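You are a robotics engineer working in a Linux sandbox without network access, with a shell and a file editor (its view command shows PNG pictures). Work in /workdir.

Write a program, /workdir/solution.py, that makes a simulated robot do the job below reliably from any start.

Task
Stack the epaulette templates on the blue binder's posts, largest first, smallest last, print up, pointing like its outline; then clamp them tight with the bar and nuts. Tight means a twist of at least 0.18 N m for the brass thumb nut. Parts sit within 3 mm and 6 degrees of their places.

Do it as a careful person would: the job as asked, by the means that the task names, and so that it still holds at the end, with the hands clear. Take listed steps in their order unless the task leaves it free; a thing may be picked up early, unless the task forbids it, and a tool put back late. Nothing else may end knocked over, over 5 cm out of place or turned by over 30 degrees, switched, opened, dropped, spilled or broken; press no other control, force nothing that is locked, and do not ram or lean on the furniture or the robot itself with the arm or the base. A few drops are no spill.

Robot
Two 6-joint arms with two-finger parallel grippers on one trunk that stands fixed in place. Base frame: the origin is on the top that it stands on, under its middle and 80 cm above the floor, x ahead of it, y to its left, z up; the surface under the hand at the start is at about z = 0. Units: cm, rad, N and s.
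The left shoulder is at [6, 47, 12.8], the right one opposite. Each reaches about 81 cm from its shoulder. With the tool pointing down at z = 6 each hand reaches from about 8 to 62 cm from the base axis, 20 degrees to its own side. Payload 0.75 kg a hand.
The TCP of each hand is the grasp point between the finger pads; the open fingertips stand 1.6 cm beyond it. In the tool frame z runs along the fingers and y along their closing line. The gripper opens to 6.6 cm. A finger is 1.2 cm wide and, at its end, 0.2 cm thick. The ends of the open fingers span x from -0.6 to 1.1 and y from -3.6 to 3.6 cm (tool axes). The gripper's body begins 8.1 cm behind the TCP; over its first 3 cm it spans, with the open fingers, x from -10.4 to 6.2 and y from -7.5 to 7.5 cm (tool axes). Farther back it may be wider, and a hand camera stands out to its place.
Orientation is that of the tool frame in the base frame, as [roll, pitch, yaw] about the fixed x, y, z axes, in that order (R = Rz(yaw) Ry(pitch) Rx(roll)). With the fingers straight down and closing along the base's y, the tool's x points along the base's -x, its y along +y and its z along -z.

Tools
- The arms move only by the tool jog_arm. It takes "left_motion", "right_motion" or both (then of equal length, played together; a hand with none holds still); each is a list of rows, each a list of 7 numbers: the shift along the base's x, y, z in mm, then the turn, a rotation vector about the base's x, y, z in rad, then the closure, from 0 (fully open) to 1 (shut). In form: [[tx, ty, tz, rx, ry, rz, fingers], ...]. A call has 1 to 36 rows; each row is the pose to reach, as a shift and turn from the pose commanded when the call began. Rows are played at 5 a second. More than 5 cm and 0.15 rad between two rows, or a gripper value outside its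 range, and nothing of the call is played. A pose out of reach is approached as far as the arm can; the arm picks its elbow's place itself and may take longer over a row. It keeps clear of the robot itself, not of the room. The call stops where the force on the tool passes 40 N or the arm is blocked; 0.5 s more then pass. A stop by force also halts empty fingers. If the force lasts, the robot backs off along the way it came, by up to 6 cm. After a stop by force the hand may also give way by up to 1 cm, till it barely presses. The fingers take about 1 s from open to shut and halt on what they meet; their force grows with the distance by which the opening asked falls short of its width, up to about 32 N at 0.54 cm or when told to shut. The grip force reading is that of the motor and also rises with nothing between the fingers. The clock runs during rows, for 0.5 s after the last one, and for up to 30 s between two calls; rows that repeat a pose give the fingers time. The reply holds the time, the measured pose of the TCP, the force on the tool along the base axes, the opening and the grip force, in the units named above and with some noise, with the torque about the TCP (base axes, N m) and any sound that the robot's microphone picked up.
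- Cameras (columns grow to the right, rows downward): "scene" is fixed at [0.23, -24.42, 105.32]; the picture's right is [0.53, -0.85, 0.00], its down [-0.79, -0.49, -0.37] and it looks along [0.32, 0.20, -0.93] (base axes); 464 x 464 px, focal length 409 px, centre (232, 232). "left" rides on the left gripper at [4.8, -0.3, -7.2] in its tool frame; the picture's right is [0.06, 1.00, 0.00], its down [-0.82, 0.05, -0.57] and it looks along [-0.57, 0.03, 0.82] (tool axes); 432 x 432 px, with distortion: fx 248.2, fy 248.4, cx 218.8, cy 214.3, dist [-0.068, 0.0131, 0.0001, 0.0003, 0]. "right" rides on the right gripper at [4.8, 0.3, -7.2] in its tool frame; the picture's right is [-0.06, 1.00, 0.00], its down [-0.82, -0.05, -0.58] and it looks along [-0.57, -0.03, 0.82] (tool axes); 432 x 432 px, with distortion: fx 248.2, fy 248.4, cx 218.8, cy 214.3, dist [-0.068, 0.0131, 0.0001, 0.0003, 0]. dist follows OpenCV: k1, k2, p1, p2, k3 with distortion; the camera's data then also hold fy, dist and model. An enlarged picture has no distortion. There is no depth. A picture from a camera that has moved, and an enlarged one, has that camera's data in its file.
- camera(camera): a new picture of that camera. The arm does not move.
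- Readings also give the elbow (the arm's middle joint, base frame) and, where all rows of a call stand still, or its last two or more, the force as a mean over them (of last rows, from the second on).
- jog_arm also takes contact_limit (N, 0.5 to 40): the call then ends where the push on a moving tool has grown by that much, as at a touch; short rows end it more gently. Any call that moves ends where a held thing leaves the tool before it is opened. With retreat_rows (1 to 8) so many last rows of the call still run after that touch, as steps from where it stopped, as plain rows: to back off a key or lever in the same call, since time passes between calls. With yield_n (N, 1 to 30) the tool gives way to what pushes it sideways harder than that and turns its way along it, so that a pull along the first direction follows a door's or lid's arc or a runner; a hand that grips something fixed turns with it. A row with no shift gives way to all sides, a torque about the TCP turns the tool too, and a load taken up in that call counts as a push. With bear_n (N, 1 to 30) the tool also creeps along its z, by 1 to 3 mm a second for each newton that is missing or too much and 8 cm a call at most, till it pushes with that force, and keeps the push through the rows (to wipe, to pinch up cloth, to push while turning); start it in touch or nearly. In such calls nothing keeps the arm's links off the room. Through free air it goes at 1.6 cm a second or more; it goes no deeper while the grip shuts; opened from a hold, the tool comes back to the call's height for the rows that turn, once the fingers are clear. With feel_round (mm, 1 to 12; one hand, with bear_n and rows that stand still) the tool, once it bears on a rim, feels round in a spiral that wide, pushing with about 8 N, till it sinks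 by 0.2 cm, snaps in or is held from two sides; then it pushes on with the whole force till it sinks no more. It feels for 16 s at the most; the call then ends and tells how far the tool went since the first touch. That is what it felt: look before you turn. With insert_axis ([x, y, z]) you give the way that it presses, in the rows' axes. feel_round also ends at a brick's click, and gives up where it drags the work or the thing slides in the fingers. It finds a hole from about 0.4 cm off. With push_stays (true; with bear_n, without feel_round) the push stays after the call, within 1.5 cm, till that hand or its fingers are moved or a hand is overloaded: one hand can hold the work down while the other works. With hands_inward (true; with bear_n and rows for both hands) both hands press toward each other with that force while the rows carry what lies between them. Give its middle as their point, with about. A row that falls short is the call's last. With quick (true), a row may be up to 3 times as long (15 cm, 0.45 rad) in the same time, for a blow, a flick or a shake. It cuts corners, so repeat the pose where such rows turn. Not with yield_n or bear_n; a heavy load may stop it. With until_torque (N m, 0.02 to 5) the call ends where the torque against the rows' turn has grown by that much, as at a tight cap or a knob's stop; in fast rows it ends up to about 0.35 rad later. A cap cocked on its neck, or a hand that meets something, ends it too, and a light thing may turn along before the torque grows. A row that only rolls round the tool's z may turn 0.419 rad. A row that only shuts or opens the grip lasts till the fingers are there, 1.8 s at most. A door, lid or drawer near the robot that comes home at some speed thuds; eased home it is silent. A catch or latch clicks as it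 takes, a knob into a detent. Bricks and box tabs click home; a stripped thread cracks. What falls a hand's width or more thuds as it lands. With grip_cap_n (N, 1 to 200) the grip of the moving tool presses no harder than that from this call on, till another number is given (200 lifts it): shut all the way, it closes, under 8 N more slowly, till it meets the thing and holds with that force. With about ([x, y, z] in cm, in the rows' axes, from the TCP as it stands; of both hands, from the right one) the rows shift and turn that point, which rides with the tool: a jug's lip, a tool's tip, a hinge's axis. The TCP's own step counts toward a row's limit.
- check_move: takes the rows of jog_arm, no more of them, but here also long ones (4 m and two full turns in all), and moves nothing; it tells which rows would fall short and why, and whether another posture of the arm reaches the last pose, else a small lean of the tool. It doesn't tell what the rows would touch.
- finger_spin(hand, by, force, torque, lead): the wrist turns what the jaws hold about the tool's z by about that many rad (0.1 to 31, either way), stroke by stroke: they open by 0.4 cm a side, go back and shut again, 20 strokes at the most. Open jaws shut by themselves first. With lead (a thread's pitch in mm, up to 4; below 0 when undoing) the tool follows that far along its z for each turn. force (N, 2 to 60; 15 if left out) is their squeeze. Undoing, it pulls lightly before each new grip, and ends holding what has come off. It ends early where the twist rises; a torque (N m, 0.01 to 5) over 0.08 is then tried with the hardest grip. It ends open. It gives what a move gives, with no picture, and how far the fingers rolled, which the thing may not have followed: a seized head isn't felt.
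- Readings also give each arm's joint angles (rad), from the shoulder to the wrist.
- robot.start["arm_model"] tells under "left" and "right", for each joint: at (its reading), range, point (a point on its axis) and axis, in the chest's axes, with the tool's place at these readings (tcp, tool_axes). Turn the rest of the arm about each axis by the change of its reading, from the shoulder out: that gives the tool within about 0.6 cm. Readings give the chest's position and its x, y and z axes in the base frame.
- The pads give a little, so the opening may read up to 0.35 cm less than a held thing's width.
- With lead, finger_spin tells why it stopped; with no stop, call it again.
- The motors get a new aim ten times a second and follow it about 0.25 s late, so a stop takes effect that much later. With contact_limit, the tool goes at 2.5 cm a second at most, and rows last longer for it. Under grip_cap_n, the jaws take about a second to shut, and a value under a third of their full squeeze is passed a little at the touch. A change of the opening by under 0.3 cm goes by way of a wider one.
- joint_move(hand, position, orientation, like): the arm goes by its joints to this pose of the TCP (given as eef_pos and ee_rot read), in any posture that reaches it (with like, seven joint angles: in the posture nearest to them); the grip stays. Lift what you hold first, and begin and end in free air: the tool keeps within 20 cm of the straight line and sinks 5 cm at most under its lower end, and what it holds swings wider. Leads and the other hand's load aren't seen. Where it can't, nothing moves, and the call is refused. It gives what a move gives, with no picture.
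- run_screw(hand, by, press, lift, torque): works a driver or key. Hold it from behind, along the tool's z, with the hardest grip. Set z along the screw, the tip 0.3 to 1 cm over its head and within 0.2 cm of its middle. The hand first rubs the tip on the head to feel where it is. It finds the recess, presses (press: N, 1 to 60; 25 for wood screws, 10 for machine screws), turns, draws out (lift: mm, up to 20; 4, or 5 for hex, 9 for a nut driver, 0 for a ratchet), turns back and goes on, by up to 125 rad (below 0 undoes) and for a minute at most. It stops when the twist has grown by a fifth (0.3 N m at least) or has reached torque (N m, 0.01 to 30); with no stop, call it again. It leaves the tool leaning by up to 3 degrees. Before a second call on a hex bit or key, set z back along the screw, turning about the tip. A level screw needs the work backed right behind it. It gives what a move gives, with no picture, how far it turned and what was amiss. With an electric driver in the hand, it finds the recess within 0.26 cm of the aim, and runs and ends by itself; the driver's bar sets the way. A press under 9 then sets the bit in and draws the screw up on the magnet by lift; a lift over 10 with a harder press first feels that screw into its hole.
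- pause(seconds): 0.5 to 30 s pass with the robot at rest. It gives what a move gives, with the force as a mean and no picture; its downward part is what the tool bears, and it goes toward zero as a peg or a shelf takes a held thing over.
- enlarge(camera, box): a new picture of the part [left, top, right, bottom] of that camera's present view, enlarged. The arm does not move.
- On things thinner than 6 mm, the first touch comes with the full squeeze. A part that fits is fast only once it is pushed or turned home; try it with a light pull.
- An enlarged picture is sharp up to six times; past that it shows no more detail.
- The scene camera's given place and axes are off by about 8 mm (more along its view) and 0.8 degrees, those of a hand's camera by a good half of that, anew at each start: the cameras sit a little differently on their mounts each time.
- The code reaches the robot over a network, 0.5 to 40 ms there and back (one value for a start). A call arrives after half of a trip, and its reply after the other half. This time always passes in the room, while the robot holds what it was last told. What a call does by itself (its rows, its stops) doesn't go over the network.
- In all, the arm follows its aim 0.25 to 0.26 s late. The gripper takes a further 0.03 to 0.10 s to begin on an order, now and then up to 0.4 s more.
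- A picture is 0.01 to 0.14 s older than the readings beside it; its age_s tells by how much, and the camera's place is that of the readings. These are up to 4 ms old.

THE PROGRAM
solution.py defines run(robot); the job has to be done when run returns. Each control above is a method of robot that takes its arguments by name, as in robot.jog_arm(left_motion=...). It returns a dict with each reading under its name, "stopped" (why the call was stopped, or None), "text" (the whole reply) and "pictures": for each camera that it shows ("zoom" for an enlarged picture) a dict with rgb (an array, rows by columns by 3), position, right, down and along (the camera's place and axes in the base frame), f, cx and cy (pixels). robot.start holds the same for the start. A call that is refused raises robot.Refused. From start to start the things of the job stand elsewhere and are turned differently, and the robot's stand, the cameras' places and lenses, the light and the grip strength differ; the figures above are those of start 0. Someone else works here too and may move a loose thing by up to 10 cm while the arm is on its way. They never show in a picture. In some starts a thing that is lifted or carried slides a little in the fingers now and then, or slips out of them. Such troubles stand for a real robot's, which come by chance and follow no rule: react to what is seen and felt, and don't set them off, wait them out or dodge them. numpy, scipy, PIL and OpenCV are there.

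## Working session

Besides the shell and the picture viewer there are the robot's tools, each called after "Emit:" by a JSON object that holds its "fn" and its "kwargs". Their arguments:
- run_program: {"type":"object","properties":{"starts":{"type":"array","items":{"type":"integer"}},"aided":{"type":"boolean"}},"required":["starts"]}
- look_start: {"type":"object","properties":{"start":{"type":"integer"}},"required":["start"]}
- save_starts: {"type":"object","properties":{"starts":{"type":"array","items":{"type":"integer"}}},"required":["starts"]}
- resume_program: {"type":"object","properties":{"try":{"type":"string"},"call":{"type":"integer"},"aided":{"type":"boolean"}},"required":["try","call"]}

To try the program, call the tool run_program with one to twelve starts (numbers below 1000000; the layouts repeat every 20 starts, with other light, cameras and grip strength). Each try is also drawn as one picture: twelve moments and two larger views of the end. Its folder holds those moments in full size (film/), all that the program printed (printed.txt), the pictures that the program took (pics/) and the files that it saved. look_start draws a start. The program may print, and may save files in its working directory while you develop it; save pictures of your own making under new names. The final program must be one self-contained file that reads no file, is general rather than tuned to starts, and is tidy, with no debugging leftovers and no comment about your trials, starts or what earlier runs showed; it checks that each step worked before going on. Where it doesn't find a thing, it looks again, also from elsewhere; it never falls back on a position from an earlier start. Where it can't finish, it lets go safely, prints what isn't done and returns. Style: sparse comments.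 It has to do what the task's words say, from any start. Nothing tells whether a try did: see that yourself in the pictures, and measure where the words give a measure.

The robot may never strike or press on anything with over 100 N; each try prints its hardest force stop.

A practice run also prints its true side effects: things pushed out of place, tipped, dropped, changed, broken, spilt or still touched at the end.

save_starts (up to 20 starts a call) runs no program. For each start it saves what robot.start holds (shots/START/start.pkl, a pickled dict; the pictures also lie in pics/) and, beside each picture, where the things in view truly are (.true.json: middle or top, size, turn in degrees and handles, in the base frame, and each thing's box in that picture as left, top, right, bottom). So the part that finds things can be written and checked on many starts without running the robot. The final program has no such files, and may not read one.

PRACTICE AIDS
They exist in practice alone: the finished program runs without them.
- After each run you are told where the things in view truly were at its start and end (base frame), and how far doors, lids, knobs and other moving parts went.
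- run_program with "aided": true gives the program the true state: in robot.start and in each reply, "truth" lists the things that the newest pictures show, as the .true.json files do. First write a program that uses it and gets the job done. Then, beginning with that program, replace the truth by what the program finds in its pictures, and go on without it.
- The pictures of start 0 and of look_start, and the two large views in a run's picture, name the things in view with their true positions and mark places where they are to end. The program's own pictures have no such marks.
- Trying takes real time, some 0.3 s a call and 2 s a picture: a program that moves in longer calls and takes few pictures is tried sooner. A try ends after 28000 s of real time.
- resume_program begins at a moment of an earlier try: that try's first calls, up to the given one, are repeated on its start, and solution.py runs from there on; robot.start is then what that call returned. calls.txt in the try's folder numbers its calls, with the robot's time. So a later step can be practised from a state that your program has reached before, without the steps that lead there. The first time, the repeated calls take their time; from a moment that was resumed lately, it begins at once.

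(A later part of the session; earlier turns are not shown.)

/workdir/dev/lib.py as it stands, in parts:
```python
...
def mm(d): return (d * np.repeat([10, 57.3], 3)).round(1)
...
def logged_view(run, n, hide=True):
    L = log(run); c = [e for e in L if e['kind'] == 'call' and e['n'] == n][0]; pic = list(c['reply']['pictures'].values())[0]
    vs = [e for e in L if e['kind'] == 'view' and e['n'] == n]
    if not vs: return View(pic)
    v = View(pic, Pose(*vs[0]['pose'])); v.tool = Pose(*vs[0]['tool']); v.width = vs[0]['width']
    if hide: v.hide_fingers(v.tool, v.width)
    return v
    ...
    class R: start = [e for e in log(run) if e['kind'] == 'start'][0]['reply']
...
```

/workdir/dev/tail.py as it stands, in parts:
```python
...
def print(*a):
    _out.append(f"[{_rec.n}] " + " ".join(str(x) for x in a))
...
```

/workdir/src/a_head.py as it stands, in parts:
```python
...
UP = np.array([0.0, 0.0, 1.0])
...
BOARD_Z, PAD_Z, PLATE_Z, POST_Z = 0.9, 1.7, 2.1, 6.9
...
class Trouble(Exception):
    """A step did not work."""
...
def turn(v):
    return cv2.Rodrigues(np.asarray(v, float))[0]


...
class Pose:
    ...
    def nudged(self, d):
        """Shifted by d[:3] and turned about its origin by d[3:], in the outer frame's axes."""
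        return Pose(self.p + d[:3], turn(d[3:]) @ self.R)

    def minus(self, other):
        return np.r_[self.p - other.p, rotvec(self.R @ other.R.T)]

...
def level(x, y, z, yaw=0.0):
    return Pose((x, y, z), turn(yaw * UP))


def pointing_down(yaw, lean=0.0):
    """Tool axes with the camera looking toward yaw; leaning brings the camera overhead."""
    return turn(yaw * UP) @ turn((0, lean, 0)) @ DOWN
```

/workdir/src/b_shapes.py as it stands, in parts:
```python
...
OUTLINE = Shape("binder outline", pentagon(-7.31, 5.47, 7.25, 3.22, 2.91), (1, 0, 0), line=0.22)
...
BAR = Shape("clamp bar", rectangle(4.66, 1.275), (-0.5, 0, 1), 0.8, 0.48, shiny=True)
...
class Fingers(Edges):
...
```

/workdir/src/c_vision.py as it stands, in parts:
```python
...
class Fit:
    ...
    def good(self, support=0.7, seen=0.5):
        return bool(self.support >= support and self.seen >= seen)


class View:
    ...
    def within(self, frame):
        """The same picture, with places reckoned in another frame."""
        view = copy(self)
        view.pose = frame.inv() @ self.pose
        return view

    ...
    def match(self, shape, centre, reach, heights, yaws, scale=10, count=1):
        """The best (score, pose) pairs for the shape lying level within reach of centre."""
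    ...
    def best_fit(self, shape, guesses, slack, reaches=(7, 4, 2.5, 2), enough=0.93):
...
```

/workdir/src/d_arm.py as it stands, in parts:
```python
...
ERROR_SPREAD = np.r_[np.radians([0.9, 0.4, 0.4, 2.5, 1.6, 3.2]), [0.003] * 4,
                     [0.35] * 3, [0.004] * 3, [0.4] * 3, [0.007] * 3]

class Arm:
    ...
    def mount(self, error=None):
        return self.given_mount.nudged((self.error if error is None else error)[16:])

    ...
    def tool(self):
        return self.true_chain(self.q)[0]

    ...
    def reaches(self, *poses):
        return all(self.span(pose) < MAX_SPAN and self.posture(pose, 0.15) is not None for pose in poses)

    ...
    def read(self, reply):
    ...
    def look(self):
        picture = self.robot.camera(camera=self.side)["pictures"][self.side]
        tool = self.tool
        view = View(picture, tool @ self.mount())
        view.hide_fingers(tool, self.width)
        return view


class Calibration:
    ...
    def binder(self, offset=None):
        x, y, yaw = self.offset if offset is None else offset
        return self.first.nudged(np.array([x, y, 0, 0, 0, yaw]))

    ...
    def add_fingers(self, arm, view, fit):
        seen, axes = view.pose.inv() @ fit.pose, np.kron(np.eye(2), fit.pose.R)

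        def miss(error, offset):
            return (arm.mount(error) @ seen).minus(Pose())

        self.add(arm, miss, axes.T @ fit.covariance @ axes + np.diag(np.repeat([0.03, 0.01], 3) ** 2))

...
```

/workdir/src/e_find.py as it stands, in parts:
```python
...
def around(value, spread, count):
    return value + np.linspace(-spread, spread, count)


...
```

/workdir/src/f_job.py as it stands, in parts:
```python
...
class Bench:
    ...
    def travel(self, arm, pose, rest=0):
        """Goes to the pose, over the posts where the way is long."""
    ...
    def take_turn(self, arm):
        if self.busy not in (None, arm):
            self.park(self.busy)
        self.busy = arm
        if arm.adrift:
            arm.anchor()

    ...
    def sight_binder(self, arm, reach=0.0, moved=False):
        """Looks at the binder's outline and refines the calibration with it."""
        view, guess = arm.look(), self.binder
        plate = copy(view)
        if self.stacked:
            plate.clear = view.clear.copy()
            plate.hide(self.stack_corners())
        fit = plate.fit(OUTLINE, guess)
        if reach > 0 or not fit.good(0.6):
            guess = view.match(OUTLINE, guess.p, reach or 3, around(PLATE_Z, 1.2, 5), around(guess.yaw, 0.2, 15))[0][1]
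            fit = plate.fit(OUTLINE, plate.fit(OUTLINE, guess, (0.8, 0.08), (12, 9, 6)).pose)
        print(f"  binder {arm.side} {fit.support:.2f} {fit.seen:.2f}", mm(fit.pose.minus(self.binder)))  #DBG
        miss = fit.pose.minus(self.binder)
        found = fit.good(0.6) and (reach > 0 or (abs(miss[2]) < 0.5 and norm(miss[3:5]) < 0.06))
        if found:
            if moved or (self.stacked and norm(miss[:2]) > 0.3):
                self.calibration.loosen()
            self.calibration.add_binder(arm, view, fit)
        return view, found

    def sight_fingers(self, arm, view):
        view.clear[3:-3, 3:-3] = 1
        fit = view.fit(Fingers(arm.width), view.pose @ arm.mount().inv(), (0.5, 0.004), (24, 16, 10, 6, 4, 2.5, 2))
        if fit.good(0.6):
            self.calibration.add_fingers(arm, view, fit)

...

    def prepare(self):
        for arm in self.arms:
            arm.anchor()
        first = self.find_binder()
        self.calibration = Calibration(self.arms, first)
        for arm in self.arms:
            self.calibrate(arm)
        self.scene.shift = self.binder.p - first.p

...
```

```bash
cd /workdir && cat dev/mock.py; cat dev/replay.py | head -60; du -sh runs; df -h /workdir | tail -1
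```

```text
# offline stand-in for smoke tests: python3 dev/mock.py START [slip=NAME:call] 
import sys, pickle, json, time
from copy import deepcopy
exec(open('/workdir/dev/lib.py').read())
class Refused(Exception): pass
class Mock:
    Refused = Refused
    def __init__(s, n, events=None):
        s.start = pickle.load(open(f'/workdir/shots/{n}/start.pkl', 'rb'))
        s.arms = {k: Arm(s, k) for k in ('left', 'right')}
        s.cmd = {k: a.q.copy() for k, a in s.arms.items()}
        s.pics = deepcopy(s.start['pictures']); s.scene = View(s.pics['scene']).pose
        b = {0:(0,0)}
        th = truth(n); bar = [t for t in th if t['name'] == 'clamp bar'][0]['centre']
        bx, by = bar[0] + 7.5, bar[1]; s.board = (bx, by); Y = -np.pi / 2
        s.binder = level(bx + 3, by, PLATE_Z, Y)
        s.parts = {TEMPLATES[k]: level(bx + dx, by + dy, 2.1, Y) for k, (dx, dy) in enumerate([(0, 21.8), (-8, -21.8), (8, -21.8), (-8, 21.8), (8, 21.8), (0, -21.8)])}
        s.parts[BAR] = level(bx - 7.5, by, 2.5, Y)
        nuts = [t['centre'] for t in th if 'nut' in t['name']] + [[bx + 15, by + 5, .7], [bx - 3, by - 9, 1.6]]
        for i in (0, 1): s.parts[f'nut{i}'] = level(nuts[i][0], nuts[i][1], nuts[i][2] + .7)
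        s.held = {}; s.t = 0; s.n = 0; s.events = events or {}; s.stack = []; s.carried = 0; s.twist = {}; s.aim = {}
    def reply(s, stopped=None, text=''):
        r = dict(t=s.t, stopped=stopped, text=text, pictures={})
        for k, a in s.arms.items():
            T = a.chain(a.q)[0]; q = np.zeros(7); q[JOINTS] = a.q
            r.update({k + '_eef_pos': T.p, k + '_ee_rot': Rotation.from_matrix(T.R).as_euler('xyz'), k + '_joint angles': q, k + '_width': a.width,
                      k + '_force': np.zeros(3), k + '_mean force': np.zeros(3), k + '_torque': np.array([0, 0, s.twist.get(s.held[k][0], 0) if k in s.held else 0]), k + '_finger_force': 32.0 * (k in s.held)})
        return r
    def size(s, o): return (2.76, 1.4) if isinstance(o, str) else (o.width, o.thickness)
    def drop(s, k):
        o, _ = s.held.pop(k); P = s.parts[o]; l = s.binder.inv()(P.p)
        if isinstance(o, str) and min(norm(l[:2] - (x, 0)) for x in (-3, 3)) < .2: s.parts[o] = level(*P.p[:2], min(P.p[2], POST_Z + .57))
        elif not isinstance(o, str) and norm(l[:2]) < .2:
            s.stack.append(o); s.parts[o] = s.binder.raised(sum(x.thickness for x in s.stack))
        else: s.parts[o] = level(*P.p[:2], s.size(o)[1] + (.9 if abs(P.p[0] - s.board[0]) < 11.8 and abs(P.p[1] - s.board[1]) < 30.5 else 0), P.yaw)
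        print('      mock: dropped', getattr(o, 'name', o), s.parts[o].p)
    def fingers(s, k, w):
        a = s.arms[k]; T = a.chain(a.q)[0]
        if k in s.held and w > s.size(s.held[k][0])[0]: s.drop(k)
        if k not in s.held:
            for o, P in s.parts.items():
                l = T.inv()(P.p)
                if abs(l[0] - .33) < (1 if isinstance(o, str) else 3) and abs(l[1]) < 1 and -.5 < l[2] < 1.8 and w < s.size(o)[0] <= a.width + .01:
                    s.held[k] = (o, T.inv() @ P); s.carried += 1
                    if o in s.stack: s.stack.remove(o)
        a.width = s.size(s.held[k][0])[0] if k in s.held else w
    def jog_arm(s, left_motion=None, right_motion=None, **o):
        s.n += 1; s.cap = o.get('grip_cap_n', getattr(s, 'cap', 200))
        for k, rows in (('left', left_motion), ('right', right_motion)):
            if rows is None: continue
            a = s.arms[k]; O = s.aim.get(k) or a.chain(s.cmd[k])[0]; last = np.zeros(6)
            assert 1 <= len(rows) <= 36
            for r in rows:
                d = np.r_[np.array(r[:3]) / 10, r[3:6]]
                assert norm(d[:3] - last[:3]) <= 5 and norm(rotvec(turn(d[3:]) @ turn(last[3:]).T)) <= (.419 if norm(d[:3]) == 0 and norm(np.cross(d[3:], O.R[:, 2])) < 2e-2 else .15) and 0 <= r[6] <= 1, (d, last); last = d
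                q = a.solve(O.nudged(d), s.cmd[k], a.chain); assert q is not None
                assert np.all(q > a.range[:, 0]) and np.all(q < a.range[:, 1]), q
                s.aim[k] = O.nudged(d); s.cmd[k] = q; before = a.q[5]; a.q = np.clip(a.q, q - PLAY, q + PLAY); s.t += .2
                if k in s.held and isinstance(s.held[k][0], str):
                    nut = s.held[k][0]; P = s.parts[nut]; l = s.binder.inv()(P.p)
                    if min(norm(l[:2] - (x, 0)) for x in (-3, 3)) < .2 and P.p[2] < 7.6 and abs(before - a.q[5]) > .01:
                        z = P.p[2] - (before - a.q[5]) * .125 / 6.283; s.twist[nut] = min(s.twist.get(nut, 0) * (z <= 6.7) + max(6.7 - z, 0) / .125 * 6.283 * 0.8, .4)
                        s.parts[nut] = level(*s.binder((np.sign(l[0]) * 3, 0, 0))[:2], max(z, 6.7)); s.held[k] = (nut, a.chain(a.q)[0].inv() @ s.parts[nut])
                        if s.twist[nut] > o.get('until_torque', 9) + .0: s.cmd[k] = a.q.copy(); s.aim[k] = None; return s.reply('stopped: torque')
                if k in s.held: s.parts[s.held[k][0]] = a.chain(a.q)[0] @ s.held[k][1]
                s.fingers(k, 6.6 * (1 - r[6]))
                ev = s.events.get(s.carried)
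                if ev and k in s.held and ev(s, k):
                    del s.events[s.carried]; a.width = 0; s.cmd[k] = a.q.copy(); s.aim[k] = None
                    return s.reply('stopped in row 1: the held thing left the tool; the commanded pose is now the measured one')
        s.t += .5
        return s.reply()
    def joint_move(s, hand, position, orientation, like):
        a = s.arms[hand]; s.cmd[hand] = a.solve(Pose(position, Rotation.from_euler('xyz', orientation).as_matrix()), np.array(like)[JOINTS], a.chain); s.aim[hand] = None
        a.q = np.clip(a.q, s.cmd[hand] - PLAY, s.cmd[hand] + PLAY); return s.reply()
    def check_move(s, **k): return dict(text='every row is in reach')
    def pause(s, seconds): return s.reply()
    def finger_spin(s, hand, by, force=15, torque=None, lead=0):
        a = s.arms[hand]; s.fingers(hand, 0); text = 'rolled'
        if hand in s.held:
            o = s.held[hand][0]; P = s.parts[o]; dz = min(by / 2 / np.pi * lead / 10, P.p[2] - 6.7)
            s.cmd[hand] = a.solve(a.chain(s.cmd[hand])[0].raised(-dz), s.cmd[hand], a.chain); a.q = a.solve(a.chain(a.q)[0].raised(-dz), a.q, a.chain)
            s.held.pop(hand); s.parts[o] = P.raised(-dz); text = MOCK_SPIN(by, P.p[2] - dz < 6.701, torque)
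        a.width = 3.6
        return s.reply(text=text)
    def render(s, pic, pose, k=None):
        pic = dict(pic, position=pose.p, right=pose.R[:, 0], down=pose.R[:, 1], along=pose.R[:, 2]); v = View(pic, pose)
        n = pic['rgb'].shape[0]; im = np.full((2 * n, 2 * n, 3), (50, 35, 32), np.uint8)
        def uv(P, close=True):
            P = np.asarray(P, float); Q = np.roll(P, -1, 0); P = np.concatenate([np.linspace(a, b, 12 if len(P) < 10 else 1, endpoint=False) for a, b in zip(P, Q)])
            return np.round((v.project(P) * 2 + .5) * 16).astype(np.int32)
        def poly(P, c): cv2.fillPoly(im, [uv(P)], c, cv2.LINE_8, 4)
        z0 = lambda c, z=0: np.c_[c, np.full(len(c), z)]
        poly(level(*s.board, .9)(z0(rectangle(11.8, 30.5))), (140, 105, 70)); poly(s.binder(z0(PLATE.corners)), (70, 100, 160))
        cv2.polylines(im, [uv(s.binder(z0(OUTLINE.corners)))], True, (230, 230, 230), max(1, int(.22 * 2 * v.focal[0] / norm(pose.p - s.binder.p))), cv2.LINE_8, 4)
        for o, P in sorted(s.parts.items(), key=lambda x: x[1].p[2]):
            if isinstance(o, str):
                for z in np.linspace(-1, 0, 8): poly(P(circle_edges(0, NUT_RADIUS, 32, z)[0]), (120, 90, 35) if z < 0 else (215, 170, 70))
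                poly(P(circle_edges(0, NUT_BORE, 20)[0]), (35, 25, 15))
            else:
                poly(P(z0(o.corners)), (200, 205, 215) if o is BAR else (245, 220, 130))
                if o is not BAR and P.R[2, 2] > 0: [poly(P(z0(rectangle(*c[2:] * .4 + .1) + (c[:2] - .5) * (2.4, 1.2))), (50, 50, 60)) for c in np.random.RandomState(TEMPLATES.index(o)).rand(5, 4)]; cv2.polylines(im, [uv(P(z0(o.mark.corners)))], True, (120, 100, 60), 2, cv2.LINE_8, 4)
                for x in (-3, 3): poly(P(circle_edges(x, .45, 20)[0]), (50, 35, 25))
        if k:
            a = s.arms[k]
            for side in (-1, 1):
                c = finger_contour(a.width, side); poly(a.chain(a.q)[0](np.r_[[c[1] + 2.2 * (c[0] - c[1])], c[1:4], [c[3] + 3 * (c[4] - c[3])], [(0, 9 * side, -4)]]), (15, 15, 15))
        pic['rgb'] = np.clip(cv2.GaussianBlur(cv2.resize(im, (n, n), interpolation=cv2.INTER_AREA), (0, 0), .6) + np.random.normal(0, 2, (n, n, 3)), 0, 255).astype(np.uint8)
        s.last = pic['rgb']; return pic
    def camera(s, camera):
        if camera == 'scene': return dict(pictures={camera: s.render(s.pics['scene'], s.scene)})
        a = s.arms[camera]; return dict(pictures={camera: s.render(s.pics[camera], a.chain(a.q)[0] @ a.given_mount, camera)})
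    def enlarge(s, camera, box):
        p = dict(s.pics[camera]); n = p['rgb'].shape[0]; g = n / max(box[2] - box[0], box[3] - box[1])
        p.update(f=p['f'] * g, fy=None, dist=None, cx=(p['cx'] - box[0]) * g, cy=(p['cy'] - box[1]) * g)
        a = s.arms.get(camera)
        return dict(pictures={'zoom': s.render(p, a.chain(a.q)[0] @ a.given_mount if a else s.scene, camera if a else None)})
MOCK_SPIN = lambda by, tight, torque: 'tight' if tight else 'rolled'
def slip(height, d=(0, 0, 0)):
    def ev(m, k):
        o = m.held[k][0]
        if m.parts[o].p[2] > height:
            m.parts[o] = m.parts[o].nudged(np.array([d[0], d[1], 0, 0, 0, d[2]])); m.drop(k); return True
    return ev
if __name__ == '__main__':
    m = Mock(int(sys.argv[1]), eval(sys.argv[2]) if len(sys.argv) > 2 else None); t = time.time()
    try: run(m)
    finally: cv2.imwrite('/tmp/mock.png', m.last[..., ::-1])
    print('done', m.t, time.time() - t, [o.name for o in m.stack], [m.parts[f'nut{i}'].p for i in (0, 1)])
# replays a logged try with its own solution.py and dumps the poses at each look -> events.pkl
import sys, pickle, os
run = sys.argv[1]; d = f'/workdir/runs/{run}'
L = pickle.load(open(d + '/log.pkl', 'rb')); calls = [e for e in L if e['kind'] == 'call']
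class Refused(Exception): pass
class R:
    start = [e for e in L if e['kind'] == 'start'][0]['reply']; n = 0
    def __getattr__(s, name):
        def f(**k):
            if name == 'jog_arm' and max(len(v) for a, v in k.items() if a.endswith('motion')) > 36: raise Refused('rows')
            e = calls[R.n]; R.n += 1; assert e['name'] == name, (R.n, name); return e['reply']
        return f
R.Refused = Refused
G = {}; exec(open(d + '/solution.py').read().split('# ---- development only')[0], G)
G.update(print=lambda *a: 0, mm=lambda d: d, OFFSET=lambda: G['np'].zeros(6))
ev = []; P = lambda p: None if p is None else (p.p, p.R)
def hook(cls, name, after):
    f = getattr(G[cls], name) if cls else G[name]
    def g(*a, **k):
        r = f(*a, **k); after(r, *a); return r
    setattr(G[cls], name, g) if cls else G.__setitem__(name, g)
hook('Stacker', 'sight', lambda r, s, view, shape, guess, reach: ev.append(dict(kind='near' if reach < 2 else 'far', n=R.n, shape=shape.name, pose=P(r and r[1]), found=r and r[0].name)))
hook(None, 'fit_held', lambda r, view, shape, pose: ev.append(dict(kind='held', n=R.n, shape=shape.name, guess=P(pose), pose=P(r.pose), support=r.support)))
hook('Stacker', 'is_seated', lambda r, s, arm, shape: ev.append(dict(kind='seat', n=R.n, shape=shape.name, binder=P(s.bench.binder), top=s.bench.top, said=bool(r))))
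hook(None, 'fit_nut', lambda r, view, guesses, *a: ev.append(dict(kind='nut', n=R.n, by=sys._getframe(2).f_code.co_name, guess=P(guesses[0]), pose=P(r.pose), support=r.support)))
hook('Bench', 'sight_binder', lambda r, s, *a: ev.append(dict(kind='binder', n=R.n, binder=P(s.binder))))
G['run'](R()); pickle.dump(ev, open(d + '/events.pkl', 'wb')); print(run, R.n, len(calls), len(ev), end='; ')
4.8G	runs
/dev/vda        252G  6.3G   75G   8% /
```

```bash
cd /workdir && cp -r src src_022 && python3 - <<'E'
import re
def sub(f,a,b):
    s=open(f).read(); assert s.count(a)==1,(f,a,s.count(a)); open(f,'w').write(s.replace(a,b))
sub('src/d_arm.py',"[0.35] * 3, [0.004] * 3, [0.4] * 3, [0.007] * 3]","[0.35] * 3, [0.004] * 3, 0.38, 0.38, 0.9, [0.007] * 3]")
sub('src/d_arm.py',"return self.given_mount.nudged((self.error if error is None else error)[16:])","return self.given_mount @ Pose().nudged((self.error if error is None else error)[16:])")
sub('src/f_job.py',"""            guess = view.match(OUTLINE, guess.p, reach or 3, around(PLATE_Z, 1.2, 5), around(guess.yaw, 0.2, 15))[0][1]
""","""            heights = around(PLATE_Z, 3.6, 13) if reach > 3 else around(PLATE_Z, 1.2, 5)
            guess = view.match(OUTLINE, guess.p, reach or 3, heights, around(guess.yaw, 0.2, 15))[0][1]
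""")
s=open('src/f_job.py').read()
a=s.index("    def sight_fingers(self"); b=s.index("    def prepare(self)")
s=s[:a]+'''    def sight_fingers(self, arm):
        """Refines the camera's place on the hand, which is least sure along its view."""
        view = arm.look()
        view.clear[3:-3, 3:-3] = 1
        guesses = [Pose(arm.tool.p + d * view.pose.R[:, 2], arm.tool.R) for d in (0, -1, 1, -2, 2, -3, 3)]
        fit = view.best_fit(Fingers(arm.width), guesses, (0.5, 0.004), (24, 16, 10, 6, 4, 2.5, 2))
        print(f"  fingers {fit.support:.2f}", mm(fit.pose.minus(arm.tool)))  #DBG
        if fit.good(0.6):
            self.calibration.add_fingers(arm, view, fit)
        return fit.good(0.6)

    def calibrate(self, arm):
        """Looks at the binder from several sides, and from close by once it has been found."""
        self.take_turn(arm)
        arm.closure, sightings, finger_sightings = 0.0, 0, 0
        for height, spin, lean in 2 * [(15, 0, 0.45), (12, -1.3, 0.3), (11.5, -0.6, 0.0), (10.5, 0, 0.3)]:
            for lean in np.arange(lean, 0.81, 0.05):
                axes = pointing_down(arm.sign * np.pi / 2, lean) @ turn(-arm.sign * spin * UP)
                pose = Pose((*self.binder.p[:2], height if sightings else 15), axes)
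                if arm.reaches(pose):
                    break
            self.travel(arm, pose, rest=4)
            if finger_sightings < 2:
                finger_sightings += self.sight_fingers(arm)
            sightings += self.sight_binder(arm, 1.5 if sightings else 6.0)[1]
            if sightings == 4:
                break
        if sightings < 2:
            raise Trouble(f"the {arm.side} hand's camera does not find the binder")
        print("  errors", np.degrees(arm.error[:6]).round(1), arm.error[16:19].round(2), self.binder.p.round(2), np.degrees(self.binder.yaw).round(1))  #DBG

'''+s[b:]
open('src/f_job.py','w').write(s)
E
grep -n "def add_fingers" -A8 src/d_arm.py
cat > /tmp/a.py <<'E'
exec(open('dev/lib.py').read())
# tilt search on the dropped bar
TILTS=[(r,p,0) for r in (0,-.25,.25,-.5,.5,-.75,.75) for p in (0,-.15,.15,-.35,.35,-.6,.6)]
for n,g in ((295,level(21.82,9.76,2.5,-1.59)),(298,level(21.8,9.7,1.2,-1.59))):
    v=logged_view('022_start59',n); t=time.time()
    hits=[]
    for tl in TILTS:
        fr=g@Pose(R=turn(tl)); s,p=v.within(fr).match(BAR,(0,0),1.5,(-1,0,1),around(0,.1,5))[0]; hits.append((s,tl,fr@p))
    hits.sort(key=lambda h:-h[0]); print(time.time()-t)
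    for s,tl,p in hits[:6]:
        f=v.fit(BAR,p,(0.5,0.12)); print(round(s,2),tl,round(f.support,2),f.pose.p,np.degrees([f.pose.yaw,f.pose.tilt]),f.pose((0,0,-.4)))
E
python3 /tmp/a.py
```

```text
305:    def add_fingers(self, arm, view, fit):
306-        seen, axes = view.pose.inv() @ fit.pose, np.kron(np.eye(2), fit.pose.R)
307-
308-        def miss(error, offset):
309-            return (arm.mount(error) @ seen).minus(Pose())
310-
311-        self.add(arm, miss, axes.T @ fit.covariance @ axes + np.diag(np.repeat([0.03, 0.01], 3) ** 2))
312-
313-    def add(self, arm, miss, covariance):
1.496537208557129
0.74 (0.5, 0, 0) 1.0 [21.81  9.79  2.13] [-90.91  23.66] [21.97  9.78  1.77]
0.73 (0.25, 0, 0) 1.0 [21.81  9.79  2.12] [-90.91  23.4 ] [21.96  9.78  1.75]
0.72 (0.25, 0.15, 0) 1.0 [21.81  9.79  2.11] [-90.92  23.33] [21.96  9.78  1.75]
0.72 (0.5, -0.15, 0) 1.0 [21.81  9.79  2.15] [-90.9   23.79] [21.97  9.78  1.79]
0.72 (0, 0.15, 0) 1.0 [21.82  9.78  2.1 ] [-90.96  22.28] [21.97  9.78  1.73]
0.71 (-0.25, 0, 0) 0.78 [21.84  9.78  1.86] [-91.08  17.81] [21.72  9.78  1.48]
1.6096100807189941
0.68 (0.5, 0, 0) 1.0 [21.76  9.77  2.13] [-90.89  23.49] [21.92  9.76  1.76]
0.68 (0.25, 0, 0) 1.0 [21.76  9.77  2.12] [-90.89  23.41] [21.92  9.76  1.76]
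0.62 (0, 0.15, 0) 0.7 [21.79  9.86  1.21] [-91.03   1.54] [21.8   9.86  0.81]
0.61 (0.5, -0.15, 0) 1.0 [21.76  9.77  2.12] [-90.89  23.5 ] [21.92  9.76  1.76]
0.61 (-0.5, 0, 0) 0.66 [21.84  9.74  2.48] [-91.19  24.33] [21.67  9.74  2.12]
0.61 (0, 0, 0) 0.69 [21.79  9.71  1.19] [-91.01   0.4 ] [21.79  9.71  0.79]
```

```bash
cd /workdir && grep -h " sight " runs/02[2]_*/out.txt runs/019_*/out.txt | grep -v "clamp bar 0.[67]" | awk '{for(i=1;i<=NF;i++) if($i ~ /^[01]\.[0-9][0-9]$/){print $i; break}}' | sort | uniq -c; grep -h "  width" runs/022*/out.txt | awk '{printf "%.2f ", $3-$4}' | tr ' ' '\n' | sort -n | uniq -c | tr '\n' ';'; grep -h "plan" runs/022*/out.txt | cut -d']' -f2 | sort | uniq -c | sort -rn | head -20
```

```text
      1 0.55
      1 0.74
      1 0.78
      1 0.79
      1 0.80
      2 0.81
      2 0.84
      1 0.86
      1 0.88
      2 0.91
      1 0.92
      1 0.94
      1 0.95
      1 0.96
      1 0.97
     10 0.98
     10 0.99
    306 1.00
      2 -0.11;     14 -0.10;     14 -0.09;     21 -0.08;     14 -0.07;      7 -0.06;      8 -0.05;      1 -0.04;      2 -0.03;      1 -0.02;      4 -0.01;      2 0.00;      4 0.01;      3 0.02;     30    plan right False 0.55
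     12    plan right False 0.45
      6    plan right False 0.65
      6    plan right False 0.25
      6    plan left True 0.25
      6    plan left 0.0 0.09
      4    plan left True 0.15
      4    plan left False 0.45
      4    plan left False 0.35
      4    plan left False 0.25
      4    plan left 0.0 0.07
      1    plan right 0.0 0.1
      1    plan left 0.55 0.56
      1    plan left 0.15 0.31
      1    plan left 0.0 0.27
      1    plan left 0.0 0.25
      1    plan left 0.0 0.24
      1    plan left 0.0 0.23
      1    plan left 0.0 0.18
      1    plan left 0.0 0.12
```

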